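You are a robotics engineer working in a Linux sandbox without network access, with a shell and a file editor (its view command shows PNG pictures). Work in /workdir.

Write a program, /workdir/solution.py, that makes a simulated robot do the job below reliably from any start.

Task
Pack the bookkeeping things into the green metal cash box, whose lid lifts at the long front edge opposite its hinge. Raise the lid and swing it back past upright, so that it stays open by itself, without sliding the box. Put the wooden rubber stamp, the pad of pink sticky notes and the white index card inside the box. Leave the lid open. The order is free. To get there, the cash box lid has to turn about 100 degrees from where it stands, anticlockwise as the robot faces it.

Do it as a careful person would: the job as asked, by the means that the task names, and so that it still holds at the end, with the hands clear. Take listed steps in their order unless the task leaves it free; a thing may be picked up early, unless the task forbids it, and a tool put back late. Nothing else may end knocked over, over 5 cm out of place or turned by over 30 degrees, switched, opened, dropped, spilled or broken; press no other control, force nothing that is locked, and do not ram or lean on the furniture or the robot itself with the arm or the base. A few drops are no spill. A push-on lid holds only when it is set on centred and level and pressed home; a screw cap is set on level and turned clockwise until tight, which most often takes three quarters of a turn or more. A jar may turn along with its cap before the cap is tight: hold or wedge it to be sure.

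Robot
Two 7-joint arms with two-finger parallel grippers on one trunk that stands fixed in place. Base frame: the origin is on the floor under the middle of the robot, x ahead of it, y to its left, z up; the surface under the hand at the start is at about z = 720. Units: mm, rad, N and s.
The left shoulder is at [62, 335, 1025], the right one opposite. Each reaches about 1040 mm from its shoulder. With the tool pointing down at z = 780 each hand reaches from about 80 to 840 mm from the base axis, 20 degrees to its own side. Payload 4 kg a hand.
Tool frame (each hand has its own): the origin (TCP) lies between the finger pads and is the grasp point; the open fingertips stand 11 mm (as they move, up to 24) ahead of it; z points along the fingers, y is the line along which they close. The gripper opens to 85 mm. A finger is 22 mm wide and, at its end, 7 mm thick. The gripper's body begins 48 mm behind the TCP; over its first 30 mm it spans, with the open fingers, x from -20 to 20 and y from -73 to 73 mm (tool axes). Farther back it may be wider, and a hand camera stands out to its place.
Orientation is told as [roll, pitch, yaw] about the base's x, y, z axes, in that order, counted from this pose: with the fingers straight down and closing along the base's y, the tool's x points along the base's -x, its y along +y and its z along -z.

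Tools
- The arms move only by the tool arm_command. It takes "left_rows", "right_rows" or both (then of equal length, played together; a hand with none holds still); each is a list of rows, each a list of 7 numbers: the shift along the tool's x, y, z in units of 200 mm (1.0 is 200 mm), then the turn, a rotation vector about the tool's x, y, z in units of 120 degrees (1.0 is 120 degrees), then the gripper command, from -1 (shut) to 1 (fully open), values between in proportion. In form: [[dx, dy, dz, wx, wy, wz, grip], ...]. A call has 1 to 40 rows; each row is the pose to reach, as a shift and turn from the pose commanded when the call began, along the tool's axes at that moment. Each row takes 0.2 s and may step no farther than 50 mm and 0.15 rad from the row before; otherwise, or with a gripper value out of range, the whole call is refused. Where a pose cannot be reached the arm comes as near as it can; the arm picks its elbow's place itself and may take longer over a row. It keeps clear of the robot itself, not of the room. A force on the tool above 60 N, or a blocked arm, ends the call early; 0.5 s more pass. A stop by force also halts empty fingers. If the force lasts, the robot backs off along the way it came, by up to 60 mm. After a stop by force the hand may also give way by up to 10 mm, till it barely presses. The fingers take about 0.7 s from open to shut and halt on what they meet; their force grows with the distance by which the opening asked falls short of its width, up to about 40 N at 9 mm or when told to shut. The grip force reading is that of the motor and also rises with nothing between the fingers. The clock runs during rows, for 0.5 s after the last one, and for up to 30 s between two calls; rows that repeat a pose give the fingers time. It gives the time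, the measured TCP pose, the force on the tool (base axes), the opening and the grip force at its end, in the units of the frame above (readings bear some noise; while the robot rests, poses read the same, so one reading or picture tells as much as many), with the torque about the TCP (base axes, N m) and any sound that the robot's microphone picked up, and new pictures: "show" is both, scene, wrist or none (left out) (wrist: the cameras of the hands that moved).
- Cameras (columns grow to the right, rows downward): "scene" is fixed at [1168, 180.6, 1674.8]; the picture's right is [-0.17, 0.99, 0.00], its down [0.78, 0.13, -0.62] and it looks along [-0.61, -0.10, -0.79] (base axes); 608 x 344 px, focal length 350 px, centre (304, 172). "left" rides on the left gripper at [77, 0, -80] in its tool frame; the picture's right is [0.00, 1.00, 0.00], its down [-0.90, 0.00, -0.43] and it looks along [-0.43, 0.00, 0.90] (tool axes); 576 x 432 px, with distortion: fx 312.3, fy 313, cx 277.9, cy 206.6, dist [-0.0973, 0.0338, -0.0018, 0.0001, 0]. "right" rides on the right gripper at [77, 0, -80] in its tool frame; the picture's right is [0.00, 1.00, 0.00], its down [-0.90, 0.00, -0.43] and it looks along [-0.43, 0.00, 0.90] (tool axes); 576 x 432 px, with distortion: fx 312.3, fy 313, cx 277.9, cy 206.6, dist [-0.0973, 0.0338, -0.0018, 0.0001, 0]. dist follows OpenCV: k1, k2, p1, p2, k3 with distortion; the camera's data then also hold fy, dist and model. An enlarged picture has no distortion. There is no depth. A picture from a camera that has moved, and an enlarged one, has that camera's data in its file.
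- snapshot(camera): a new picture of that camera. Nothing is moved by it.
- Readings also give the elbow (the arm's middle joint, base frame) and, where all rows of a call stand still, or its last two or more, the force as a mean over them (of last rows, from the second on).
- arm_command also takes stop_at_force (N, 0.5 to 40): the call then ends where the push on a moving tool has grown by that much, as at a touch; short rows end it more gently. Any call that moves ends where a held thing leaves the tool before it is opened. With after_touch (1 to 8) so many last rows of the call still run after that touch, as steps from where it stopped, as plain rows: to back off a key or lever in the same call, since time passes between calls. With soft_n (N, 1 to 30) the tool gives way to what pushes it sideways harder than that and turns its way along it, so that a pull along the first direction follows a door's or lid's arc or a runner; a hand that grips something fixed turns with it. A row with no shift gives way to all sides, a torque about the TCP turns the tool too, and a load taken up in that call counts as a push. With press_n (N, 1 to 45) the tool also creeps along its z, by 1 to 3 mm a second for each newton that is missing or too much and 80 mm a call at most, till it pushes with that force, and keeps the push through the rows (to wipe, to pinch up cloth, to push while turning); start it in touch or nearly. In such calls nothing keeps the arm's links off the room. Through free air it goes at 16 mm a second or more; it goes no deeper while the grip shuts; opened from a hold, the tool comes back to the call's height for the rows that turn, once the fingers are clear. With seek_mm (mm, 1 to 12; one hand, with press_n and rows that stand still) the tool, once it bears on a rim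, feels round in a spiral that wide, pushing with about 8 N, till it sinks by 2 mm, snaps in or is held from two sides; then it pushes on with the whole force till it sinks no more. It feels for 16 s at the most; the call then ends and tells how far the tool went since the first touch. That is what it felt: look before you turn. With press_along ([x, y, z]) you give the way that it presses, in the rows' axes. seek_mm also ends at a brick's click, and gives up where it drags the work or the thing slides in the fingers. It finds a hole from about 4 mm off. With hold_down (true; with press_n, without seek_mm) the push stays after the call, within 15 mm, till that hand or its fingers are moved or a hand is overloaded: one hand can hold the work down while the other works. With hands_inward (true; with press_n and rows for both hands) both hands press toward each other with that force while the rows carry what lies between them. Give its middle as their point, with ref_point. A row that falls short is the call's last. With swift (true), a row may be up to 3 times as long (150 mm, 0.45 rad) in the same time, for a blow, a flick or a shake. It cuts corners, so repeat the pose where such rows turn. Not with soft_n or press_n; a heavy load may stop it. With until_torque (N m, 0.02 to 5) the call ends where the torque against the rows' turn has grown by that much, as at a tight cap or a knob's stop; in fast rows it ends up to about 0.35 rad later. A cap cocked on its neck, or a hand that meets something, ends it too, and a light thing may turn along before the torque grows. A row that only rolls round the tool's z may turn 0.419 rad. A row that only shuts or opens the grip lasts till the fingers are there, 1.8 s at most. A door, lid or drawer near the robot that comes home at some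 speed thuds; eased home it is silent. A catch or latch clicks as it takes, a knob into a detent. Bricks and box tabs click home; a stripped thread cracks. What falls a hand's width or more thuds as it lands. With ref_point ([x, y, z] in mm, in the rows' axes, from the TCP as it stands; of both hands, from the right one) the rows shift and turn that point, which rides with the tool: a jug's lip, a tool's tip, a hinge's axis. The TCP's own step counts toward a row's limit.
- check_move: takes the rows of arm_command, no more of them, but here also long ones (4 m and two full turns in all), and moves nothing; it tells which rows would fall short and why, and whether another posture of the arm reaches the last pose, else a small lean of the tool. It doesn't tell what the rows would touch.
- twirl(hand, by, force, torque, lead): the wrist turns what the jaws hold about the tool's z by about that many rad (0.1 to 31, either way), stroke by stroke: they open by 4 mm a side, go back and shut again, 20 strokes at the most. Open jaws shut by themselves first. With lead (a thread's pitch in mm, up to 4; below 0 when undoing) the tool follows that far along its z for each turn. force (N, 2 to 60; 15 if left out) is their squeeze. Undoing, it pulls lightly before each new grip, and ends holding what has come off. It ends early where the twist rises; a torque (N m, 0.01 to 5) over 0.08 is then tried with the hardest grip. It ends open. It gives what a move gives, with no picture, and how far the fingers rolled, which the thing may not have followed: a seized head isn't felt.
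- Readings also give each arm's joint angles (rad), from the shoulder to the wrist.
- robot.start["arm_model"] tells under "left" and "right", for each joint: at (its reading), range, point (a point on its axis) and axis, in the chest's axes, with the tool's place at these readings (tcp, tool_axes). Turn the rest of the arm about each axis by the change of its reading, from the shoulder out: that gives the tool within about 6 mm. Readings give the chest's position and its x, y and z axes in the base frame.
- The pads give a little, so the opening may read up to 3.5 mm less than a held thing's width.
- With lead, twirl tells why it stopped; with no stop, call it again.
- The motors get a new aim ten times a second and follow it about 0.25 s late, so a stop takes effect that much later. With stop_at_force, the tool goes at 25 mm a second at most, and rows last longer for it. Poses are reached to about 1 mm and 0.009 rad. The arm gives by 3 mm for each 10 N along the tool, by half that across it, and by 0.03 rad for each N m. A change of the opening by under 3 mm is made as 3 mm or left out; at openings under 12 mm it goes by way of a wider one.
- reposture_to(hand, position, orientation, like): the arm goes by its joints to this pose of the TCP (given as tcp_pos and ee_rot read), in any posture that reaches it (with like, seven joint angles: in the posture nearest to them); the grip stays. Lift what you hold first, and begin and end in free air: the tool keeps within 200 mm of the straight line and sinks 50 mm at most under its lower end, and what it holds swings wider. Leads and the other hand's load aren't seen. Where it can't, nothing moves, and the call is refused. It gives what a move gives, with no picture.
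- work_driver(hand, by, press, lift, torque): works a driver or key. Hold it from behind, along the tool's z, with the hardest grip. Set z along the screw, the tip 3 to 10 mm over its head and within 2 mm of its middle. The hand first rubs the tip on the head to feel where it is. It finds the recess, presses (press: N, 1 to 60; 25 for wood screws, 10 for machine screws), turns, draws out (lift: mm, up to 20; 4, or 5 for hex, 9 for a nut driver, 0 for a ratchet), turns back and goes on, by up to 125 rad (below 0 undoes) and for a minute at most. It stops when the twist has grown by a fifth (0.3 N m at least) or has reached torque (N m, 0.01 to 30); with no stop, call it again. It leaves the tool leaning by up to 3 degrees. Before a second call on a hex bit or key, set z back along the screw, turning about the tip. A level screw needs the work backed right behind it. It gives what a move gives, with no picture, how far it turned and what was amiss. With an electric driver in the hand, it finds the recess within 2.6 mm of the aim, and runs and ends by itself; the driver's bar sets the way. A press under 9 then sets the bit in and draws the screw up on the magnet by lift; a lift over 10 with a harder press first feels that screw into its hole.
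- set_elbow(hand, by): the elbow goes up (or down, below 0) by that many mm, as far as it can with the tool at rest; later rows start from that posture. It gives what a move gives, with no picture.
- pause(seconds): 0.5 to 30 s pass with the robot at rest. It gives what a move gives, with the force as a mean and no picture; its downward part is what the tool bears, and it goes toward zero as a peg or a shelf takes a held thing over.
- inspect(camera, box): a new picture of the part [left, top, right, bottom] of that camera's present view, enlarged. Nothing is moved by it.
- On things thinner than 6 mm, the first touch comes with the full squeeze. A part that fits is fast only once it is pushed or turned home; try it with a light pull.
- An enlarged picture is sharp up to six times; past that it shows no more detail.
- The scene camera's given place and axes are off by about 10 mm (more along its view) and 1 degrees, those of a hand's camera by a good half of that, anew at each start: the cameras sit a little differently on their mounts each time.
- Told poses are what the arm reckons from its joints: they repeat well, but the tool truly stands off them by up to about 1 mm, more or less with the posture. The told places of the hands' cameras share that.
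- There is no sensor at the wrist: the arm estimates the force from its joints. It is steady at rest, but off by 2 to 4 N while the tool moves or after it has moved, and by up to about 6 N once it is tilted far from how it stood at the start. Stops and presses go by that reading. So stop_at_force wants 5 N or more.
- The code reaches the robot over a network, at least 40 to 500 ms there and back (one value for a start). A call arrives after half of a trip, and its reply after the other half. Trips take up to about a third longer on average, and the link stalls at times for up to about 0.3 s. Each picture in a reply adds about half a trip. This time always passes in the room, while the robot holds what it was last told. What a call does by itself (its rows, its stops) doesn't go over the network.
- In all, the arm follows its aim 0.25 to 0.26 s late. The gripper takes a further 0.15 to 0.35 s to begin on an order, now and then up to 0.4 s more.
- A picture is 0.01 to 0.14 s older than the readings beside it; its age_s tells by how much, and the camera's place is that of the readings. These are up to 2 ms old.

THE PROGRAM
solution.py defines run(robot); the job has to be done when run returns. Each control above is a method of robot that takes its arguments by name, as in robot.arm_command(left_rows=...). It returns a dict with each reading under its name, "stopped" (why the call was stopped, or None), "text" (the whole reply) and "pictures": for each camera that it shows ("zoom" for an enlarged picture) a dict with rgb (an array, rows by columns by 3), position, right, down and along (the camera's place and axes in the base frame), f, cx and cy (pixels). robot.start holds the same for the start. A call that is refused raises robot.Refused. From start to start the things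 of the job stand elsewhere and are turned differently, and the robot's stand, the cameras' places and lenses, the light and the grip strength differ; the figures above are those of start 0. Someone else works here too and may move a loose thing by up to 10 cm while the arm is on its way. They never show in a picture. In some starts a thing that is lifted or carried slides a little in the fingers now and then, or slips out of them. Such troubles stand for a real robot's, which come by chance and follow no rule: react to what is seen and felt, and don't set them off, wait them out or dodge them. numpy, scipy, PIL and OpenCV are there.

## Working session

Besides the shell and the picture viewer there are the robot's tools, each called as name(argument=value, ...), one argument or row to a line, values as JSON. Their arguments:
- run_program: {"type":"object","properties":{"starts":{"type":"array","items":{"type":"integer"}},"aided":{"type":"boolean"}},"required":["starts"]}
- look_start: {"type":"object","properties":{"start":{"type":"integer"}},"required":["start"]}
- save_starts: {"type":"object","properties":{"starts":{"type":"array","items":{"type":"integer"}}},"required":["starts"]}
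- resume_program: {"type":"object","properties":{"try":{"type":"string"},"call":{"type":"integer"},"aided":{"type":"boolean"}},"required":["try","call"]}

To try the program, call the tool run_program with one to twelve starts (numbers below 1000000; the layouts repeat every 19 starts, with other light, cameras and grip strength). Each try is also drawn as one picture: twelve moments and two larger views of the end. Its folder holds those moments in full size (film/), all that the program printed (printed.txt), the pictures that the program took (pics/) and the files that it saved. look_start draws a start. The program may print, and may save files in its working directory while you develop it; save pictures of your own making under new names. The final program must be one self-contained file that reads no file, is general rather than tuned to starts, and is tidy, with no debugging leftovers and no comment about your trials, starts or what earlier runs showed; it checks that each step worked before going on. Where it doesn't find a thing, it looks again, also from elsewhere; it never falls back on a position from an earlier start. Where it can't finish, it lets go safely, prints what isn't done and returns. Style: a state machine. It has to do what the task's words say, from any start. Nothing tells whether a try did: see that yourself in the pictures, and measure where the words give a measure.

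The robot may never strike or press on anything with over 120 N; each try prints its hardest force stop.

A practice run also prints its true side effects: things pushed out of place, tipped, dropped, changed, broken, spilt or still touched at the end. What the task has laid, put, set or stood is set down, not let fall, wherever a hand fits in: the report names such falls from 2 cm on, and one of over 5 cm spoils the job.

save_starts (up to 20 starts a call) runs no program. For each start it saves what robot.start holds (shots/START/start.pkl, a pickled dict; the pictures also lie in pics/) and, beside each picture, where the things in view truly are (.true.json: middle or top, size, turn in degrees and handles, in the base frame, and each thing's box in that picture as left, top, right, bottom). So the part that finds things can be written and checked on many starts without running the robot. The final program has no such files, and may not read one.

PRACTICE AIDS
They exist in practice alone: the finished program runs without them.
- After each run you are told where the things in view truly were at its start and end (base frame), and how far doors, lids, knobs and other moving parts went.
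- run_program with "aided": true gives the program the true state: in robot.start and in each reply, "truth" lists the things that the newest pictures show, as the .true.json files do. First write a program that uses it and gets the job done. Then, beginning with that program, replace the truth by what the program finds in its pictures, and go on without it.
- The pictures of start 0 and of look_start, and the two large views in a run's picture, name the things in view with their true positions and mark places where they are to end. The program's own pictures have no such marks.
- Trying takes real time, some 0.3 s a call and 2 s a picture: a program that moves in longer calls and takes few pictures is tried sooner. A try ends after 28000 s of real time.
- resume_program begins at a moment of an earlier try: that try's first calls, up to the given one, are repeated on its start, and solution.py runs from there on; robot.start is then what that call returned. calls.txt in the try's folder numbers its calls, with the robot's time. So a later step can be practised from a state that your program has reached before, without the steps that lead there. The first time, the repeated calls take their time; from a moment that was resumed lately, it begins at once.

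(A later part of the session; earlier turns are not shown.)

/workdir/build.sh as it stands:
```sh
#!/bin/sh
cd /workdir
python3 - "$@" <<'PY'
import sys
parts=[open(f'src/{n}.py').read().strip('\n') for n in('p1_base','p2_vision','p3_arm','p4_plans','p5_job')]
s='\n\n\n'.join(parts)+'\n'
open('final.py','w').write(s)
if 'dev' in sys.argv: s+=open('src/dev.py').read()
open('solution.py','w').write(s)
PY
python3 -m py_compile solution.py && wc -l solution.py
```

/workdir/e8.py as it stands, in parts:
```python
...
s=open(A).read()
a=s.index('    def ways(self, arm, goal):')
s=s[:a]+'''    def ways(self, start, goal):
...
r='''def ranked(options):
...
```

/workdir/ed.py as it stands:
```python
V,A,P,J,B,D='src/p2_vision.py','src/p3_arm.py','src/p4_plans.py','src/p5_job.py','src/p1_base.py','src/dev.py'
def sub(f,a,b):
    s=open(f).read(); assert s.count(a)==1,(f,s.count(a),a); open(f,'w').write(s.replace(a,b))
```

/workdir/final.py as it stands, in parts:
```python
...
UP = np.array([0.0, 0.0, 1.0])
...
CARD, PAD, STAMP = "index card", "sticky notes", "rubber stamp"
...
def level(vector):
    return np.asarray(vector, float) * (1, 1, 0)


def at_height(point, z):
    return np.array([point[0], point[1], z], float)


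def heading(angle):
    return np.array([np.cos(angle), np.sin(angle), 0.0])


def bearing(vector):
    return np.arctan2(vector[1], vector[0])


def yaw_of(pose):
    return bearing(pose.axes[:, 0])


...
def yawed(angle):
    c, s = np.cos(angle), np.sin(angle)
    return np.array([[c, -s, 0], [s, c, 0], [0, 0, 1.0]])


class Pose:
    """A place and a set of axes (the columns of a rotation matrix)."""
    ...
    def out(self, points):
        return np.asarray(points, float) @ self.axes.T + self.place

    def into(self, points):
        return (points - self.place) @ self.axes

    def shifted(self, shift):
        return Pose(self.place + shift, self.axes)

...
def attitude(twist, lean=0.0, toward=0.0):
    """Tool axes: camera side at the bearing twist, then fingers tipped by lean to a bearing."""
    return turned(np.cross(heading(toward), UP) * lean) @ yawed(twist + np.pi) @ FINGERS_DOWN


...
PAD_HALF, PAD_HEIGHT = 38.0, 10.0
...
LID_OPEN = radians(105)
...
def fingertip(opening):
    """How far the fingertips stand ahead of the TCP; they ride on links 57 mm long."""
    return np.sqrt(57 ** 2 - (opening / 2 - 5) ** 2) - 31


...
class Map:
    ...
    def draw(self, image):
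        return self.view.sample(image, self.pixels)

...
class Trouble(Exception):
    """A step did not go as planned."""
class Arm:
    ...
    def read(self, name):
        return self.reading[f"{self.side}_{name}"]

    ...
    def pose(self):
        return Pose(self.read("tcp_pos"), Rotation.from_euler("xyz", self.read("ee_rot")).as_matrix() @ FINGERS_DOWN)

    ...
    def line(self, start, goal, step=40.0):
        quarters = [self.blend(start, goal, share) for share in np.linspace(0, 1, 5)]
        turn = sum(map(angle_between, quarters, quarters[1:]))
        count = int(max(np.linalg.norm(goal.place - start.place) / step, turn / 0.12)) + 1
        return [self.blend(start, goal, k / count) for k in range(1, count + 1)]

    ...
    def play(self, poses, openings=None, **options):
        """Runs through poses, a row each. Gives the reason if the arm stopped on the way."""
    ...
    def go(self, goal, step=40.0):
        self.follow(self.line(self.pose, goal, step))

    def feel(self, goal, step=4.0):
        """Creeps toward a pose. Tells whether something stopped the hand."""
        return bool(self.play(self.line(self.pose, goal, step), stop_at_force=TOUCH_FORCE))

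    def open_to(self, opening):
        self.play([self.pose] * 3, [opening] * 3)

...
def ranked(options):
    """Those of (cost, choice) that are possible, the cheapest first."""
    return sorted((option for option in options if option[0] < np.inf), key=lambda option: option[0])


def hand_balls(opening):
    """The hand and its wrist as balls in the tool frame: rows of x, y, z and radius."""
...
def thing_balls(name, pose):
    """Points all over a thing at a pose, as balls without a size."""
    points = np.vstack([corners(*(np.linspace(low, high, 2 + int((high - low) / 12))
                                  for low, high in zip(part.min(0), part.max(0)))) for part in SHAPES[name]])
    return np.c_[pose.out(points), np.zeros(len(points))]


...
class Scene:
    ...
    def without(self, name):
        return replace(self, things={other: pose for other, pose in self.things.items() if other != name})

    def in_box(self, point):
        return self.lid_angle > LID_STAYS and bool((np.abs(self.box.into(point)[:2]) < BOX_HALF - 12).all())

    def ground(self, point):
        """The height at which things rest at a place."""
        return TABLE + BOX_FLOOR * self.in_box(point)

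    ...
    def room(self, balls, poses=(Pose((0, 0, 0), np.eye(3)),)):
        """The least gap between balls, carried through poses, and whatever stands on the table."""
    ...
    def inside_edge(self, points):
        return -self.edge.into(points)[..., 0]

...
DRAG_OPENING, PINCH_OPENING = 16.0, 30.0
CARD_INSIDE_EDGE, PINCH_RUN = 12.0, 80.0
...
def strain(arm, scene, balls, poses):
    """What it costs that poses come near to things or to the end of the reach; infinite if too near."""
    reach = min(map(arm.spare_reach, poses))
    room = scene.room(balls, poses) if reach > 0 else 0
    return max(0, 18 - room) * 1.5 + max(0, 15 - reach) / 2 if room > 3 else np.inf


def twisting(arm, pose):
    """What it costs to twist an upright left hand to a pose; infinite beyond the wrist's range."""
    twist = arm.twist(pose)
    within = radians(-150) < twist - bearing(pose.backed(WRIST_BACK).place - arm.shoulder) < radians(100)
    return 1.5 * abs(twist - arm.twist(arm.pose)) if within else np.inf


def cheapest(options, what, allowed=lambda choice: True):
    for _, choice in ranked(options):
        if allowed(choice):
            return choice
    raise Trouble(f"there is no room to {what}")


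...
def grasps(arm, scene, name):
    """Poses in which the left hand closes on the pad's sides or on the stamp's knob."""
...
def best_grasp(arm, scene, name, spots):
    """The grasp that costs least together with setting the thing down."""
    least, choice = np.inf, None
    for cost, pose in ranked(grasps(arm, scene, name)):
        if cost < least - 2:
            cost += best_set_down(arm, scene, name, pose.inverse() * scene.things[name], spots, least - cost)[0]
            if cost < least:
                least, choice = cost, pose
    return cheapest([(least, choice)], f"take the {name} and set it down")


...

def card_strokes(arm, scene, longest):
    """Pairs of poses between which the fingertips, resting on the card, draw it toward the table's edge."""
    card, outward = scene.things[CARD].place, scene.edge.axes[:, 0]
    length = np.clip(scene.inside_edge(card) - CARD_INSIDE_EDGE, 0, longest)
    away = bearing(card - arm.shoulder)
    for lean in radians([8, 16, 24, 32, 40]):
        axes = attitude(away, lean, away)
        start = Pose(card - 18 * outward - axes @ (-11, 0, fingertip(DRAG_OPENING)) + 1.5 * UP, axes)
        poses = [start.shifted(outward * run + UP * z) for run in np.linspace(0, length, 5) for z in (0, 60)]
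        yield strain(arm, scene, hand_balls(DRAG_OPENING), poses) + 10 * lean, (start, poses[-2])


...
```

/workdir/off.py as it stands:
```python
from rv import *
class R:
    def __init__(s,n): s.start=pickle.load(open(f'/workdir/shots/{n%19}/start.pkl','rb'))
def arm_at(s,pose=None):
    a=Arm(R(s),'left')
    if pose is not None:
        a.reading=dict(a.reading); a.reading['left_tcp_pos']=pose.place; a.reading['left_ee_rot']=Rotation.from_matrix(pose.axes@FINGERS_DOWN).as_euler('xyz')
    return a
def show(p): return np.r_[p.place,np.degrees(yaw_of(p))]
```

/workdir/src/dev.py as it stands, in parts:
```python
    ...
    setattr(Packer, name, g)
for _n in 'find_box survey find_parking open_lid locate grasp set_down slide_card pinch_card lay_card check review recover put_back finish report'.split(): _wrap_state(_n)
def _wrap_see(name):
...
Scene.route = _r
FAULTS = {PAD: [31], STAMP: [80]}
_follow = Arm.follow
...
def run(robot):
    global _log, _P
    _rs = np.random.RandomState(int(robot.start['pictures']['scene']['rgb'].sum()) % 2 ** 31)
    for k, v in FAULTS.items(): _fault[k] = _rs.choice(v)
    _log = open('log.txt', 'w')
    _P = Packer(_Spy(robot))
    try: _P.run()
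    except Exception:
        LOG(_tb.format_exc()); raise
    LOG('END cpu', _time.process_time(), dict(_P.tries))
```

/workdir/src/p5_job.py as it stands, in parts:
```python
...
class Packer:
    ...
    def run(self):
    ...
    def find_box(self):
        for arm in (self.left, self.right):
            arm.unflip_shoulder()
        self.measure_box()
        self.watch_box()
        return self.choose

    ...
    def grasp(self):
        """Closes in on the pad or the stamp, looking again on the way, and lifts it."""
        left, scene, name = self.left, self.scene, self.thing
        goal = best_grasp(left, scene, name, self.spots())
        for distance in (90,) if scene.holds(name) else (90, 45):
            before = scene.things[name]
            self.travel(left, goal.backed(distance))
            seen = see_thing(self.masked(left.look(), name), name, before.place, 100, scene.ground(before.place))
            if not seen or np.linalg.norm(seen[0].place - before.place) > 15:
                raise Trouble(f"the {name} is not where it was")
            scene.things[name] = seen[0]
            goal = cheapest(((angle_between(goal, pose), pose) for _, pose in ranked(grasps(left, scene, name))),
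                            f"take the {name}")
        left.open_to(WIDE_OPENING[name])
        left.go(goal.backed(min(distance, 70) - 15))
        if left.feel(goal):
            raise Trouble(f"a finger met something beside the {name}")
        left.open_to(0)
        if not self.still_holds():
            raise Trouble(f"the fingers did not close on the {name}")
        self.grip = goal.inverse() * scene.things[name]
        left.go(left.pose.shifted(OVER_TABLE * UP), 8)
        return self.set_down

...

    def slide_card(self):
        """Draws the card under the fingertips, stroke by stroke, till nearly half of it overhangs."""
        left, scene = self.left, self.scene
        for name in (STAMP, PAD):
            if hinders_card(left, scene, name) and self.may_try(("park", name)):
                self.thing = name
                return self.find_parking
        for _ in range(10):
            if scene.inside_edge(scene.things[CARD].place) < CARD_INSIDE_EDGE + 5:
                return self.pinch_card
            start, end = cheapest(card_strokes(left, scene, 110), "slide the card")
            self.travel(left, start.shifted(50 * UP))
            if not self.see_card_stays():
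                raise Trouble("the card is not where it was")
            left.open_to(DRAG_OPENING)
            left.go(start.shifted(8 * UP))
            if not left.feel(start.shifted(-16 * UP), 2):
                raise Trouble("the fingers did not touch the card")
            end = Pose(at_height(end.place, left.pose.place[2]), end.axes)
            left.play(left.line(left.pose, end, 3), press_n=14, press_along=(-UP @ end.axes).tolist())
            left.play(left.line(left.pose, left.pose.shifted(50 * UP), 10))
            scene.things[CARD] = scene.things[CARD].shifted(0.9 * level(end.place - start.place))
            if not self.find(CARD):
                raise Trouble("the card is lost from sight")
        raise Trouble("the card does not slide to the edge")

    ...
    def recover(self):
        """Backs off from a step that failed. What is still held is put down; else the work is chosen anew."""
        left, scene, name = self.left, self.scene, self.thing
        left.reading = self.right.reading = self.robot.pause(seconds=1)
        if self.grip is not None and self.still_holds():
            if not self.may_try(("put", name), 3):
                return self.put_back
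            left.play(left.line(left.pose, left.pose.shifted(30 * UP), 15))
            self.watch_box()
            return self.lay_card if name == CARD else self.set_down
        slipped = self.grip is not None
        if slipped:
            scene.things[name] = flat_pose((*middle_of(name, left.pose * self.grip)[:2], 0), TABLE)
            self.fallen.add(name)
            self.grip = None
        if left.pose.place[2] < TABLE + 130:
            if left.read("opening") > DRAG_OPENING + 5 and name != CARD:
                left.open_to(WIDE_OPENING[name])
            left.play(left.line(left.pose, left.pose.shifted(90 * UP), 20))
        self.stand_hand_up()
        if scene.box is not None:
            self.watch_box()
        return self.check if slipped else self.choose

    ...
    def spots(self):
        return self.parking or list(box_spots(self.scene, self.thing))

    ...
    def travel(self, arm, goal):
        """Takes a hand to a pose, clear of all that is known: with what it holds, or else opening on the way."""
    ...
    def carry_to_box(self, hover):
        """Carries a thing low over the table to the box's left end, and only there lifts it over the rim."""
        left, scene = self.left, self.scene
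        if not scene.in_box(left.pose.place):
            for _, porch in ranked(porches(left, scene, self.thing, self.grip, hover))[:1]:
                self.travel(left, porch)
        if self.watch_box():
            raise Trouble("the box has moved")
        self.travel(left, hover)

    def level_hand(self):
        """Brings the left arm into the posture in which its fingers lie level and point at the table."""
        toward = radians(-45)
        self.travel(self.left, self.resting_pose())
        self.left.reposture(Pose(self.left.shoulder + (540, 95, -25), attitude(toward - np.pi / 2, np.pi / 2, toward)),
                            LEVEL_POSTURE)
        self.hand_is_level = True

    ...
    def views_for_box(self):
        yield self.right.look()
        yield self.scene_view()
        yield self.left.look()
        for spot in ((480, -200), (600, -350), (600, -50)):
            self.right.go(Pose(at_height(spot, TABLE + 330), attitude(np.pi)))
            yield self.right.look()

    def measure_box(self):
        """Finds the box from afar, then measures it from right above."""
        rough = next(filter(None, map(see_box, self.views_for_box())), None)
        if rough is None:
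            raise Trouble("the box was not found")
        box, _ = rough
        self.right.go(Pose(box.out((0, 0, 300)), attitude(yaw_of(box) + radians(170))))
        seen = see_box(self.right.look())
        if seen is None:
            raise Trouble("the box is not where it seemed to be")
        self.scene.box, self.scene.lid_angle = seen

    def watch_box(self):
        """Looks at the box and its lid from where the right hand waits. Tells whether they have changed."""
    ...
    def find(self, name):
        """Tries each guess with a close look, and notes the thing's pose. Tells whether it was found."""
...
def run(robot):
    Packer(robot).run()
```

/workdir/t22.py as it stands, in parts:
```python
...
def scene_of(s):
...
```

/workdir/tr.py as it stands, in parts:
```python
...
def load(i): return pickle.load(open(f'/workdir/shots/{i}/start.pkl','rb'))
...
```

```bash
cd /workdir && n=$(grep -B1 -m1 FAULT runs/022_start38/log.txt | head -1 | sed 's/ *#\([0-9]*\).*/\1/'); python3 lg.py 022 38 $n $((n+36)) | grep -v "snap\|see_" | cut -c1-150
```

```text
 #51 arm_ l n=9 [511.3,-150.5,807.7] F [-0.4,1.6,-0.6] w 76.0 37.6
FAULT pad [20 31 76.]
 #52 arm_ l n=3 [511.3,-150.1,807.6] F [-0.6,1.6,-0.3] w 84.7 0.1
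 #53 arm_ l n=3 [511.3,-150.1,807.5] F [-0.5,1.7,-0.4] w 0.0 29.8
TROUBLE set_down fault
STATE recover pad 
 #54 paus l n=0 [511.3,-150.1,807.5] F [-0.3,1.4,-0.3] w 0.0 30.3
 #55 arm_ l n=5 [511.4,-150.8,897.4] F [-0.4,1.2,-0.8] w 0.0 29.4
 track_box (0.97,[517.7,-187.2,720,45.3],105.0)
STATE check pad 
 #58 arm_ l n=11 [475.5,-110.9,839.4] F [-1,0.2,0.4] w 85.1 0.0
STATE locate pad 
STATE grasp pad 
 #62 arm_ l n=8 [511,-150.3,830.9] F [-0.2,1.6,0.3] w 85.1 0.1
 #64 arm_ l n=3 [510.9,-150,830.7] F [-0.8,2,-0.2] w 85.1 0.1
 #65 arm_ l n=1 [511.8,-149.1,795.4] F [-0.3,1.7,-0.5] w 85.1 0.1
 #66 arm_ l n=14 stop_at [512.4,-149.1,740.5] F [0.1,1.3,1] w 85.1 0.1
 #67 arm_ l n=3 [512.2,-149,741.5] F [0.1,1.1,1.1] w 76.0 37.2
 #68 arm_ l n=3 [511.7,-148.7,756.8] F [0.5,2,-0.6] w 76.0 37.7
STATE set_down pad 
 track_box (0.97,[517.4,-187.5,720,45.3],105.0)
 carry pad len 52 z 25.0 76.0 76.0 inside 263.0 twist [-135 -135.] cpu 0.0
 #71 arm_ l n=2 [519.8,-158.8,808.2] F [-1.2,0.9,-1.2] w 76.0 37.6
 #72 arm_ l n=12 stop_at [519,-158.3,752.6] F [-0.9,0.9,-0.3] w 76.0 37.7
 #73 arm_ l n=11 stop_at [519.5,-159.1,741.2] F [-0.1,1.1,2.4] w 76.0 37.2 stopped in row 9 (left hand): the force on the tool changed by as much as w
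 #74 arm_ l n=3 [519.4,-159.1,741.3] F [0.2,0.9,0.4] w 84.7 0.1
 #75 arm_ l n=4 [519.3,-158.8,808.4] F [-1.2,2,-0.7] w 84.7 0.0
STATE check pad 
 #77 arm_ l n=8 [483.5,-119,838.9] F [-0.1,0.4,1] w 84.7 0.0
STATE locate card 
 #81 arm_ l n=26 [802.7,298.8,840.3] F [-2.2,0.3,0.6] w 84.7 0.0
 #82 arm_ l n=1 [802.6,301.2,839.7] F [-2.4,-0.9,-0.5] w 84.7 0.1
STATE slide_card card 
 #85 arm_ l n=3 [857.8,301,799.3] F [-2,0.3,0.7] w 84.7 0.1
 #87 arm_ l n=3 [857.4,301,799.1] F [-2.2,0.9,0.3] w 16.3 0.1
```

```bash
cd /workdir && python3 - <<'EOF'
from ed import *
sub(J,'        if not scene.in_box(left.pose.place):\n','        if self.thing in self.fallen or not scene.in_box(left.pose.place):\n')
sub(D,'FAULTS = {PAD: [31], STAMP: [80]}','FAULTS = {PAD: [31]}')
EOF
./build.sh dev; grep -n "" runs/013_start8/printed.txt | head -20; ls runs/013_start8
```

```text
1669 solution.py
1:set_down: the left arm stopped: stopped in row 9 (left hand): the held thing left the tool; the commanded pose is now the measured one
2:set_down: the left arm stopped: stopped in row 26 (left hand): the held thing left the tool; the commanded pose is now the measured one
3:The lid is open and all three things are in the box.
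calls.txt
film
film.png
log.txt
pics
printed.txt
solution.py
v001.pkl
v004.pkl
v007.pkl
v009.pkl
v013.pkl
v026.pkl
v028.pkl
v030.pkl
v032.pkl
v037.pkl
v044.pkl
v046.pkl
v048.pkl
v050.pkl
v055.pkl
v062.pkl
v063.pkl
v065.pkl
v068.pkl
v075.pkl
v077.pkl
v084.pkl
v086.pkl
v093.pkl
v102.pkl
v105.pkl
v117.pkl
v120.pkl
v122.pkl
v124.pkl
v129.pkl
v136.pkl
v138.pkl
v140.pkl
v143.pkl
v146.pkl
```

run_program(
  starts=[38],
  aided=true,
)

```text
start 38: the program ran to its end; ended at 292 s after 171 calls; force stops 0; side effects: notes was dropped, not set down; sticky notes was let fall 5 cm into its place; picture: runs/023_start38/film.png
truly, at the start (base frame, mm): cash box lid middle [518.0, -189.0, 796.0], turned to -0.0 degrees (shut 0.0, open 105.0); rubber stamp middle [726.0, 149.0, 759.0], turned -40.0 degrees; sticky notes middle [483.0, 151.0, 725.0], turned -131.0 degrees; index card middle [846.0, 315.0, 721.0], turned 91.0 degrees
truly, at the end (base frame, mm): cash box lid middle [612.0, -95.0, 854.0], turned to 105.0 degrees (shut 0.0, open 105.0); rubber stamp middle [434.0, -173.0, 763.0], turned -46.0 degrees; cash box top [520.0, -187.0, 724.0], turned -45.0 degrees; sticky notes middle [520.0, -159.0, 729.0], turned 134.0 degrees; index card middle [548.0, -206.0, 733.0], turned 106.0 degrees; cash box middle [520.0, -187.0, 746.0], turned -45.0 degrees
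truly, parts that move: cash box lid turns from 0 (shut) to 105 (open) degrees: -0 at the start, -0 to 105 on the way, 105 at the end
set_down: fault
The lid is open and all three things are in the box.
```

```bash
cd /workdir && python3 - <<'EOF'
from ed import *
sub(D,'FAULTS = {PAD: [31]}','FAULTS = {}')
EOF
./build.sh dev; sed -n 54,78p runs/013_start8/calls.txt | cut -c1-100; grep -E "#(5[4-9]|6[0-9]|7[0-6]) " runs/013_start8/log.txt | cut -c1-110
```

```text
1669 solution.py
54 85.3 s arm_command
55 85.4 s snapshot
56 92.1 s arm_command
57 93.2 s pause
58 94.4 s pause
59 96.6 s arm_command
60 98.0 s arm_command
61 101.2 s arm_command
62 101.3 s snapshot
63 101.6 s snapshot
64 109.7 s arm_command
65 109.8 s snapshot
66 111.9 s arm_command
67 112.7 s arm_command
68 112.8 s snapshot
69 115.5 s arm_command
70 116.5 s arm_command
71 119.1 s arm_command
72 124.8 s arm_command
73 126.6 s arm_command
74 128.5 s arm_command
75 128.6 s snapshot
76 130.5 s arm_command
77 130.6 s snapshot
78 133.0 s arm_command
  #54 arm_ l n=4 t 85.3 [447.6, 86.8, 812.0] F [0.9, 0.7, -0.7] w 76.0 33.4 q [0.7, 0.65, 0.2, 1.8, -0.18, 0.7
  #55 snap right [('cash box l', [612.0, -96.0, 854.0], 105.0, None), ('rubber sta', [658.0, 146.0, 759.0], -1
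  #56 arm_ l n=26 t 92.1 [491.3, -179.5, 815.6] F [0.0, 0.9, -0.4] w 21.1 1.8 q [0.76, 1.09, -0.31, 0.82, 0.3,
  #57 paus l n=0 t 93.2 [491.2, -179.5, 815.4] F [0.0, 2.0, 0.4] w 0.0 21.4 q [0.76, 1.09, -0.31, 0.82, 0.3, 1
  #58 paus l n=0 t 94.4 [491.2, -179.5, 815.5] F [0.0, 2.0, 0.5] w 0.0 21.2 q [0.76, 1.09, -0.31, 0.82, 0.3, 1
  #59 arm_ l n=3 t 96.6 [491.3, -179.5, 815.6] F [0.0, 2.0, 0.5] w 85.0 0.1 q [0.76, 1.09, -0.31, 0.82, 0.3, 1
  #60 arm_ l n=4 t 98.0 [491.0, -178.9, 890.5] F [0.6, 0.8, -1.0] w 85.0 0.2 q [0.77, 1.03, -0.32, 0.71, 0.28,
  #61 arm_ l n=13 t 101.2 [458.4, -139.2, 838.8] F [-0.4, 0.4, -1.1] w 85.0 0.1 q [0.87, 0.7, 0.01, 1.67, -0.0
  #62 snap left [('cash box l', [612.0, -96.0, 854.0], 105.0, None), ('rubber sta', [658.0, 146.0, 759.0], -12
  #63 snap scene [('cash box l', [612.0, -96.0, 854.0], 105.0, None), ('rubber sta', [658.0, 146.0, 759.0], -1
  #64 arm_ l n=26 t 109.7 [718.1, 374.0, 838.2] F [-0.2, 1.1, -1.6] w 85.0 0.1 q [-0.04, 0.78, 0.06, 1.5, -0.1
  #65 snap left [('cash box l', [612.0, -96.0, 854.0], 105.0, None), ('rubber sta', [658.0, 146.0, 759.0], -12
  #66 arm_ l n=3 t 111.9 [783.6, 339.2, 798.4] F [0.3, 0.9, 0.2] w 85.0 0.1 q [0.02, 1.14, 0.1, 0.74, -0.09, 1
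  #67 arm_ l n=1 t 112.7 [784.1, 341.6, 799.1] F [-0.7, 0.0, -0.1] w 85.0 0.0 q [0.01, 1.14, 0.1, 0.75, -0.1, 
  #68 snap left [('cash box l', [612.0, -96.0, 854.0], 105.0, None), ('rubber sta', [658.0, 146.0, 759.0], -12
  #69 arm_ l n=3 t 115.5 [784.0, 341.7, 798.7] F [-0.7, 0.0, -0.1] w 16.0 0.1 q [0.01, 1.14, 0.1, 0.75, -0.1, 
  #70 arm_ l n=2 t 116.5 [784.7, 340.5, 757.1] F [-0.4, 0.7, 0.6] w 16.0 0.0 q [0.01, 1.19, 0.09, 0.77, -0.1, 
  #71 arm_ l n=13 stop_at t 119.1 [784.1, 340.4, 747.1] F [-1.0, 0.5, 1.3] w 16.0 0.1 q [0.01, 1.2, 0.09, 0.78
  #72 arm_ l n=25 press_n t 124.8 [738.9, 389.2, 746.6] F [3.8, -4.1, 13.8] w 16.8 0.8 q [-0.08, 1.07, 0.06, 1
  #73 arm_ l n=6 t 126.6 [732.8, 392.6, 783.0] F [-0.5, 0.8, -2.1] w 16.0 0.1 q [-0.07, 1.02, 0.07, 1.07, -0.0
  #74 arm_ l n=6 t 128.5 [668.6, 391.3, 838.5] F [-0.2, 0.5, -1.6] w 85.0 0.0 q [-0.08, 0.69, 0.05, 1.69, -0.1
  #75 snap left [('cash box l', [612.0, -96.0, 854.0], 105.0, None), ('rubber sta', [658.0, 146.0, 759.0], -12
  #76 arm_ l n=3 t 130.5 [735.6, 384.7, 798.2] F [0.3, 1.2, -0.9] w 85.0 0.0 q [-0.04, 1.01, 0.1, 1.04, -0.1, 
```

resume_program(
  try="013_start8",
  call=64,
  aided=true,
)

```text
start 8: the program crashed; ended at 110 s after 0 calls; force stops 0; side effects: notes was dropped, not set down; sticky notes was let fall 7 cm into its place; picture: runs/024_start8/film.png
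truly, at the start (base frame, mm): cash box lid middle [518.0, -189.0, 796.0], turned to -0.0 degrees (shut 0.0, open 105.0); rubber stamp middle [658.0, 146.0, 759.0], turned -121.0 degrees; sticky notes middle [561.0, 194.0, 725.0], turned 112.0 degrees; index card middle [763.0, 353.0, 721.0], turned -150.0 degrees
truly, at the end (base frame, mm): cash box lid middle [612.0, -96.0, 854.0], turned to 105.0 degrees (shut 0.0, open 105.0); rubber stamp middle [658.0, 146.0, 759.0], turned -121.0 degrees; cash box top [520.0, -187.0, 724.0], turned -45.0 degrees; sticky notes middle [480.0, -167.0, 729.0], turned -47.0 degrees; index card middle [763.0, 353.0, 721.0], turned -150.0 degrees; sandwich biscuit pack middle [1057.0, 314.0, 727.0], turned 41.0 degrees; cash box middle [520.0, -187.0, 746.0], turned -45.0 degrees; dust rag middle [900.0, 58.0, 733.0], its own corners [[882.0, 42.0, 723.0], [812.0, 156.0, 724.0], [1040.0, 104.0, 724.0], [885.0, -68.0, 723.0]], 61% lying open; wafer pack middle [1085.0, 201.0, 725.0], turned 53.0 degrees
truly, parts that move: cash box lid turns from 0 (shut) to 105 (open) degrees: -0 at the start, -0 to 105 on the way, 105 at the end
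Traceback (most recent call last):
  File "solution.py", line 1662, in run
    _rs = np.random.RandomState(int(robot.start['pictures']['scene']['rgb'].sum()) % 2 ** 31)
                                    ~~~~~~~~~~~~~~~~~~~~~~~^^^^^^^^^
KeyError: 'scene'
```

```bash
cd /workdir && python3 - <<'EOF'
from ed import *
sub(D,"""    _rs = np.random.RandomState(int(robot.start['pictures']['scene']['rgb'].sum()) % 2 ** 31)
""","""    _resumed = 'scene' not in robot.start['pictures']
    _rs = np.random.RandomState(0 if _resumed else int(robot.start['pictures']['scene']['rgb'].sum()) % 2 ** 31)
    if 'arm_model' not in robot.start: robot.start['arm_model'] = {'left': {'point': [0, [62, 335, 0]]}, 'right': {'point': [0, [62, -335, 0]]}}
    robot.start.setdefault('chest position', [0, 0, 1024.8])
""")
sub(D,"    try: _P.run()","    if _resumed: _P.fallen.add(PAD)\n    try: _P.run()")
EOF
python3 -c "
import pickle; s=pickle.load(open('/workdir/shots/8/start.pkl','rb')); print(s['arm_model']['left']['point'][1], s['chest position'])"; ./build.sh dev
```

```text
[60.3, 335.4, 0.0] [0.0, 0.1, 1024.8]
1673 solution.py
```

resume_program(
  try="013_start8",
  call=64,
  aided=true,
)

```text
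start 8: the program crashed; ended at 116 s after 3 calls; force stops 0; side effects: notes was dropped, not set down; sticky notes was let fall 7 cm into its place; picture: runs/025_start8/film.png
truly, at the start (base frame, mm): cash box lid middle [518.0, -189.0, 796.0], turned to -0.0 degrees (shut 0.0, open 105.0); rubber stamp middle [658.0, 146.0, 759.0], turned -121.0 degrees; sticky notes middle [561.0, 194.0, 725.0], turned 112.0 degrees; index card middle [763.0, 353.0, 721.0], turned -150.0 degrees
truly, at the end (base frame, mm): cash box lid middle [612.0, -96.0, 854.0], turned to 105.0 degrees (shut 0.0, open 105.0); rubber stamp middle [658.0, 146.0, 759.0], turned -121.0 degrees; cash box top [520.0, -187.0, 724.0], turned -45.0 degrees; sticky notes middle [480.0, -167.0, 729.0], turned -47.0 degrees; index card middle [763.0, 353.0, 721.0], turned -150.0 degrees; sandwich biscuit pack middle [1057.0, 314.0, 727.0], turned 41.0 degrees; cash box middle [520.0, -187.0, 746.0], turned -45.0 degrees; dust rag middle [900.0, 58.0, 733.0], its own corners [[882.0, 42.0, 723.0], [812.0, 156.0, 724.0], [1040.0, 104.0, 724.0], [885.0, -68.0, 723.0]], 61% lying open; wafer pack middle [1085.0, 201.0, 725.0], turned 53.0 degrees
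truly, parts that move: cash box lid turns from 0 (shut) to 105 (open) degrees: -0 at the start, -0 to 105 on the way, 105 at the end
find_box: the right arm fell short
Traceback (most recent call last):
  File "solution.py", line 1670, in run
    try: _P.run()
         ~~~~~~^^
  File "solution.py", line 1119, in run
    state = state()
  File "solution.py", line 1618, in g
    try: return f(self)
                ~^^^^^^
  File "solution.py", line 1366, in recover
    left.open_to(WIDE_OPENING[name])
                 ~~~~~~~~~~~~^^^^^^
KeyError: None
```

```bash
cd /workdir && cut -c1-260 runs/025_start8/log.txt | head -8; python3 lg.py 023 38 0 8 q;  python3 lg.py 020 30 176 186 q
```

```text
STATE find_box None | box None 0.0 edge None {}
  #1 snap right [('cash box l', [612.0, -96.0, 854.0], 105.0, None), ('rubber sta', [658.0, 146.0, 759.0], -121.0, 0), ('sticky not', [480.0, -167.0, 729.0], -47.0, 0), ('index card', [763.0, 353.0, 721.0], -150.0, 0), ('cash box', [520.0, -187.0, 746.0], -45.
      fit_mount  None
      track_box  (0.52, array([ 674.8,    9.7,  720. , -125.5]), 105.0)
  #2 arm_ r n=13 t 114.7 [664.5, -13.7, 1017.0] F [-0.7, 0.4, -0.1] w 85.0 0.0 q [0.45, 1.13, -0.33, 0.05, 0.28, 1.92, 0.32]  
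TROUBLE find_box the right arm fell short
STATE recover None | box None 0.0 edge None {}
  #3 paus l n=0 t 116.3 [717.8, 373.8, 838.4] F [-0.8, 0.6, -0.2] w 85.0 0.0 q [-0.04, 0.77, 0.06, 1.51, -0.11, 0.44, 0.1]  
STATE find_box None 
 #1 snap right  T:lid [518,-189,796],-0,None T:stamp [726,149,759],-40,0 T:pad [483,151,725],-131,0 T:card [846,315,721],91,0
 fit_mount [-5.3 -0.1 7.8 0.2 -0.2 0.1]
 track_box (0.48,[517.2,-188.1,720,44.9],0.0)
 #2 arm_ r n=6 [517.4,-188,1019.6] F [0.8,3.2,-2.1] w 85.1 0.0 q [-0.24,0.59,-0.94,1.37,0.47,1.41,3.06]
 #3 snap right  T:box [520,-187,746],-45,0
 track_box (0.96,[518.9,-187.7,720,44.9],0.0)
 #5 arm_ r n=23 [471.1,-464,972.1] F [2.5,2.1,-0.2] w 85.1 0.0 q [-1.28,1.08,-0.82,1.42,-0.39,1.48,2.12]
 #6 arm_ r n=1 [469.6,-463.3,969.1] F [2.3,2,1] w 85.1 0.1 q [-1.28,1.08,-0.82,1.42,-0.39,1.48,2.13]
 #7 snap right 
 track_box (0.96,[518.5,-186.4,720,44.7],0.0)
STATE survey None 
 #176 snap left 
 #178 arm_ l n=8 [324.9,67.7,958.1] F [2.3,-0.7,-0.6] w 85.2 0.0 q [0.98,0.02,0.21,2.26,-0.02,0.45,0.04]
 #179 snap left 
STATE locate stamp 
 #181 arm_ l n=8 [405,-132.7,878.6] F [2.2,0.4,-0.9] w 85.2 0.0 q [0.99,0.56,0.11,1.78,-0.2,0.39,0.2]
 #182 arm_ l n=1 [406.7,-131.6,878.6] F [2.4,0.8,-0.2] w 85.2 0.0 q [1.01,0.56,0.13,1.78,-0.19,0.39,0.18]
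 #183 snap left 
 see_solid stamp []
 see_colour_in_box stamp [438 -175 720 44.9]
STATE grasp stamp 
 #185 arm_ l n=13 [437.8,-175.8,878.8] F [1,0.1,1.3] w 85.2 0.1 q [0.84,0.92,-0.22,0.97,0.18,1.26,1.33]
 #186 snap left 
 see_solid stamp [(0.76,[437.7,-172.2,720,134.3],1.0)]
```

```bash
cd /workdir && python3 - <<'EOF'
from ed import *
sub(J,'''        self.measure_box()
        self.watch_box()
''','''        rough = next(filter(None, map(see_box, self.views_for_box())), None)
        if rough is None:
            raise Trouble("the box was not found")
        self.measure_box(rough[0])
        self.watch_box()
''')
sub(J,'''    def measure_box(self):
        """Finds the box from afar, then measures it from right above."""
        rough = next(filter(None, map(see_box, self.views_for_box())), None)
        if rough is None:
            raise Trouble("the box was not found")
        box, _ = rough
        self.right.go(Pose(box.out((0, 0, 300)), attitude(yaw_of(box) + radians(170))))
''','''    def measure_box(self, rough):
        """Finds the box and its lid anew, from right above a rough pose."""
        self.right.go(Pose(rough.out((0, 0, 300)), attitude(yaw_of(rough) + radians(170))))
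''')
sub(J,'''            self.measure_box()
            raise Trouble''','''            self.measure_box(scene.box)
            raise Trouble''')
sub(J,'''            self.measure_box()
            self.travel''','''            self.measure_box(scene.box)
            self.travel''')
sub(J,'''            if left.read("opening") > DRAG_OPENING + 5 and name != CARD:''','''            if left.read("opening") > DRAG_OPENING + 5 and name in (PAD, STAMP):''')
sub(D,"    if _resumed: _P.fallen.add(PAD)\n","    if _resumed: _P.fallen.add(PAD); _P.scene.box = Pose((520, -187, 720), yawed(radians(45))); _P.scene.lid_angle = LID_OPEN; _P.left.go(_P.left.pose.shifted(100 * UP))\n")
EOF
./build.sh dev
```

```text
1672 solution.py
```

resume_program(
  try="013_start8",
  call=64,
  aided=true,
)

```text
start 8: the program ran to its end; ended at 438 s after 201 calls; force stops 0; side effects: notes was dropped, not set down; sticky notes was let fall 7 cm into its place; picture: runs/026_start8/film.png
truly, at the start (base frame, mm): cash box lid middle [518.0, -189.0, 796.0], turned to -0.0 degrees (shut 0.0, open 105.0); rubber stamp middle [658.0, 146.0, 759.0], turned -121.0 degrees; sticky notes middle [561.0, 194.0, 725.0], turned 112.0 degrees; index card middle [763.0, 353.0, 721.0], turned -150.0 degrees
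truly, at the end (base frame, mm): cash box lid middle [612.0, -96.0, 854.0], turned to 105.0 degrees (shut 0.0, open 105.0); rubber stamp middle [514.0, -108.0, 763.0], turned 134.0 degrees; cash box top [520.0, -187.0, 724.0], turned -45.0 degrees; sticky notes middle [480.0, -167.0, 729.0], turned -47.0 degrees; index card middle [574.0, -240.0, 725.0], turned -133.0 degrees; cash box middle [520.0, -187.0, 746.0], turned -45.0 degrees
truly, parts that move: cash box lid turns from 0 (shut) to 105 (open) degrees: -0 at the start, -0 to 105 on the way, 105 at the end
grasp: there is no room to take the sticky notes and set it down
grasp: there is no room to take the sticky notes and set it down
grasp: there is no room to take the sticky notes and set it down
grasp: there is no room to take the sticky notes and set it down
grasp: there is no room to take the sticky notes and set it down
grasp: there is no room to take the sticky notes and set it down
lay_card: the left arm stopped: stopped in row 7 (left hand): the held thing left the tool; the commanded pose is now the measured one
The lid is open and all three things are in the box.
```

```bash
cd /workdir && python3 - <<'EOF'
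from ed import *
sub(P,'''    """The grasp that costs least together with setting the thing down."""''','''    """The grasp that costs least together with setting the thing down; or None."""''')
sub(P,'''    return cheapest([(least, choice)], f"take the {name} and set it down")
''','''    return choice
''')
sub(P,'''def card_strokes(arm, scene, longest):
    """Pairs of poses between which the fingertips, resting on the card, draw it toward the table's edge."""
    card, outward = scene.things[CARD].place, scene.edge.axes[:, 0]
    length = np.clip(scene.inside_edge(card) - CARD_INSIDE_EDGE, 0, longest)
    away = bearing(card - arm.shoulder)
    for lean in radians([8, 16, 24, 32, 40]):
        axes = attitude(away, lean, away)
        start = Pose(card - 18 * outward - axes @ (-11, 0, fingertip(DRAG_OPENING)) + 1.5 * UP, axes)
        poses = [start.shifted(outward * run + UP * z) for run in np.linspace(0, length, 5) for z in (0, 60)]
        yield strain(arm, scene, hand_balls(DRAG_OPENING), poses) + 10 * lean, (start, poses[-2])
''','''def strokes(arm, scene, point, shift, twist):
    """Pairs of poses between which the fingertips, resting on a point, draw it by a shift."""
    for lean in radians([8, 16, 24, 32, 40]):
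        axes = attitude(twist, lean, twist)
        start = Pose(point - axes @ (-11, 0, fingertip(DRAG_OPENING)), axes)
        poses = [start.shifted(shift * share + UP * z) for share in np.linspace(0, 1, 5) for z in (0, 60)]
        yield strain(arm, scene, hand_balls(DRAG_OPENING), poses) + 10 * lean, (start, poses[-2])


def pad_strokes(arm, scene):
    """Strokes that draw a hemmed-in pad to a place where the open fingers fit round it."""
    pad, others = scene.things[PAD], scene.without(PAD)
    balls, ends = thing_balls(PAD, pad.shifted(4 * UP)), []
    for angle, length in itertools.product(radians(np.arange(0, 360, 22.5)), (25, 50, 75, 100)):
        shift = length * heading(yaw_of(scene.box) + angle)
        *on_the_way, at_end = (others.room(balls + (*shift * share, 0)) for share in np.linspace(0, 1, 6))
        if min(on_the_way) > min(5, on_the_way[0] - 1) and at_end > 15 and scene.inside_edge(pad.place + shift) > 60:
            moved = replace(scene, things={**scene.things, PAD: pad.shifted(shift)})
            ends.append((min(cost for cost, _ in grasps(arm, moved, PAD)) + length / 10, shift))
    for (cost, shift), twist in itertools.product(ranked(ends)[:5], radians(np.arange(0, 360, 45))):
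        for effort, stroke in strokes(arm, others, pad.place + PAD_HEIGHT * UP, shift, twist):
            yield cost + effort + twisting(arm, stroke[0]), stroke


def card_strokes(arm, scene, longest):
    """Strokes that draw the card toward the table's edge."""
    card, outward = scene.things[CARD].place, scene.edge.axes[:, 0]
    length = np.clip(scene.inside_edge(card) - CARD_INSIDE_EDGE, 0, longest)
    return strokes(arm, scene, card - 18 * outward + 1.5 * UP, outward * length, bearing(card - arm.shoulder))
''')
sub(J,'''        goal = best_grasp(left, scene, name, self.spots())
''','''        goal = best_grasp(left, scene, name, self.spots())
        if goal is None:
            if name == PAD:
                return self.slide_pad
            raise Trouble(f"there is no room to take the {name}")
''')
sub(J,'''            left.open_to(DRAG_OPENING)
            left.go(start.shifted(8 * UP))
            if not left.feel(start.shifted(-16 * UP), 2):
                raise Trouble("the fingers did not touch the card")
            end = Pose(at_height(end.place, left.pose.place[2]), end.axes)
            left.play(left.line(left.pose, end, 3), press_n=14, press_along=(-UP @ end.axes).tolist())
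            left.play(left.line(left.pose, left.pose.shifted(50 * UP), 10))
            scene.things[CARD] = scene.things[CARD].shifted(0.9 * level(end.place - start.place))
            if not self.find(CARD):
                raise Trouble("the card is lost from sight")
''','''            left.open_to(DRAG_OPENING)
            left.go(start.shifted(8 * UP))
            self.draw(start, end)
''')
sub(J,'''    def slide_card(self):''','''    def slide_pad(self):
        """Draws the pad out of a corner in which the open fingers have no room."""
        start, end = cheapest(pad_strokes(self.left, self.scene), f"slide the {PAD}")
        self.travel(self.left, start.shifted(60 * UP))
        self.left.open_to(DRAG_OPENING)
        self.draw(start, end)
        return self.choose

    def slide_card(self):''')
sub(J,'''    def level_hand(self):''','''    def draw(self, start, end):
        """Sets the fingertips on a flat thing, draws it along a stroke, and looks where it has got to."""
        left, scene, name = self.left, self.scene, self.thing
        if not left.feel(start.shifted(-16 * UP), 2):
            raise Trouble(f"the fingers did not touch the {name}")
        end = Pose(at_height(end.place, left.pose.place[2]), end.axes)
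        left.play(left.line(left.pose, end, 3), press_n=14, press_along=(-UP @ end.axes).tolist())
        left.play(left.line(left.pose, left.pose.shifted(50 * UP), 10))
        scene.things[name] = scene.things[name].shifted(0.9 * level(end.place - start.place))
        if not self.find(name):
            raise Trouble(f"the {name} went out of sight")

    def level_hand(self):''')
sub(D,"grasp set_down slide_card","grasp set_down slide_pad slide_card")
EOF
./build.sh dev
cat > t23.py <<'EOF'
from t22 import *
for s,xy,yaw in [(8,(-14,42),-92),(8,(18,61),90),(8,(11,93),90),(8,(-35,80),20),(5,(155,147),None),(5,(154,68),None),(5,(160,87),None),(11,(134,173),None),(12,(149,138),None),(17,(207,156),-181)]:
    sc=scene_of(s); arm=arm_at(s); arm=arm_at(s,Pose(arm.shoulder+(440,-70,-20),attitude(radians(-90))))
    p=sc.box.out((*xy,0)); sc.things[PAD]=Pose(at_height(p,sc.ground(p)),sc.things[PAD].axes if yaw is None else sc.box.axes@yawed(radians(yaw)))
    if s==17: sc.things[STAMP]=Pose(sc.box.out((222,85,0)),yawed(radians(-134)))
    t=time.process_time(); r=ranked(pad_strokes(arm,sc))
    if not r: print(s,xy,'none'); continue
    c,(a,b)=r[0]; sc.things[PAD]=sc.things[PAD].shifted(b.place-a.place)
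    print(s,xy,round(c,1),'->',sc.box.into(sc.things[PAD].place)[:2],'twist',round(np.degrees(arm.twist(a))),'lean',round(np.degrees(np.arccos(-a.axes[2,2]))),'cpu',round(time.process_time()-t,1),cost(arm,sc,PAD))
EOF
python3 t23.py
```

```text
1708 solution.py
8 (-14, 42) 5.1 -> [-14.  17.] twist -90 lean 8 cpu 0.4 0
8 (18, 61) 7.6 -> [-1.1 14.8] twist -90 lean 8 cpu 0.4 0
8 (11, 93) 17.2 -> [-17.7  23.7] twist -45 lean 8 cpu 0.4 0
8 (-35, 80) 23.6 -> [-6.3 10.7] twist -90 lean 8 cpu 0.2 0
5 (155, 147) none
5 (154, 68) none
5 (160, 87) none
11 (134, 173) 14.9 -> [153.1 219.2] twist -90 lean 40 cpu 0.8 0
12 (149, 138) none
17 (207, 156) 13.2 -> [226.1 202.2] twist -90 lean 40 cpu 0.7 0
```

```bash
cd /workdir && python3 - <<'EOF'
from ed import *
sub(P,'''    for lean in radians([8, 16, 24, 32, 40]):
        axes = attitude(twist, lean, twist)
        start = Pose(point - axes @ (-11, 0, fingertip(DRAG_OPENING)), axes)
''','''    for lean in radians([8, 16, 24, 32, 40, -20, -30]):
        axes = attitude(twist, lean, twist)
        start = Pose(point - axes @ (-11 * np.sign(lean), 0, fingertip(DRAG_OPENING)), axes)
''')
sub(P,"poses) + 10 * lean, (start","poses) + 10 * abs(lean), (start")
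EOF
python3 t23.py; ./build.sh dev
```

```text
8 (-14, 42) 5.1 -> [-14.  17.] twist -90 lean 8 cpu 0.5 0
8 (18, 61) 7.6 -> [-1.1 14.8] twist -90 lean 8 cpu 0.4 0
8 (11, 93) 17.2 -> [-17.7  23.7] twist -45 lean 8 cpu 0.4 0
8 (-35, 80) 23.6 -> [-6.3 10.7] twist -90 lean 8 cpu 0.3 0
5 (155, 147) 30.0 -> [126.3 216.3] twist 45 lean 30 cpu 0.9 0
5 (154, 68) none
5 (160, 87) 35.3 -> [235.  87.] twist 45 lean 30 cpu 0.8 0
11 (134, 173) 14.5 -> [153.1 219.2] twist -180 lean 30 cpu 0.9 0
12 (149, 138) none
17 (207, 156) 13.2 -> [226.1 202.2] twist -90 lean 40 cpu 0.7 0
1708 solution.py
```

resume_program(
  try="013_start8",
  call=64,
  aided=true,
)

```text
start 8: the program ran to its end; ended at 471 s after 212 calls; force stops 0; side effects: sticky notes was let fall 5 cm into its place; picture: runs/027_start8/film.png
truly, at the start (base frame, mm): cash box lid middle [518.0, -189.0, 796.0], turned to -0.0 degrees (shut 0.0, open 105.0); rubber stamp middle [658.0, 146.0, 759.0], turned -121.0 degrees; sticky notes middle [561.0, 194.0, 725.0], turned 112.0 degrees; index card middle [763.0, 353.0, 721.0], turned -150.0 degrees
truly, at the end (base frame, mm): cash box lid middle [612.0, -96.0, 854.0], turned to 105.0 degrees (shut 0.0, open 105.0); rubber stamp middle [442.0, -137.0, 763.0], turned -135.0 degrees; cash box top [520.0, -188.0, 724.0], turned -45.0 degrees; sticky notes middle [520.0, -160.0, 729.0], turned -45.0 degrees; index card middle [573.0, -241.0, 725.0], turned -133.0 degrees; cash box middle [520.0, -188.0, 746.0], turned -45.0 degrees
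truly, parts that move: cash box lid turns from 0 (shut) to 105 (open) degrees: -0 at the start, -0 to 105 on the way, 105 at the end
grasp: there is no room to take the sticky notes
grasp: there is no room to take the sticky notes
lay_card: the left arm stopped: stopped in row 14 (left hand): the held thing left the tool; the commanded pose is now the measured one
The lid is open and all three things are in the box.
```

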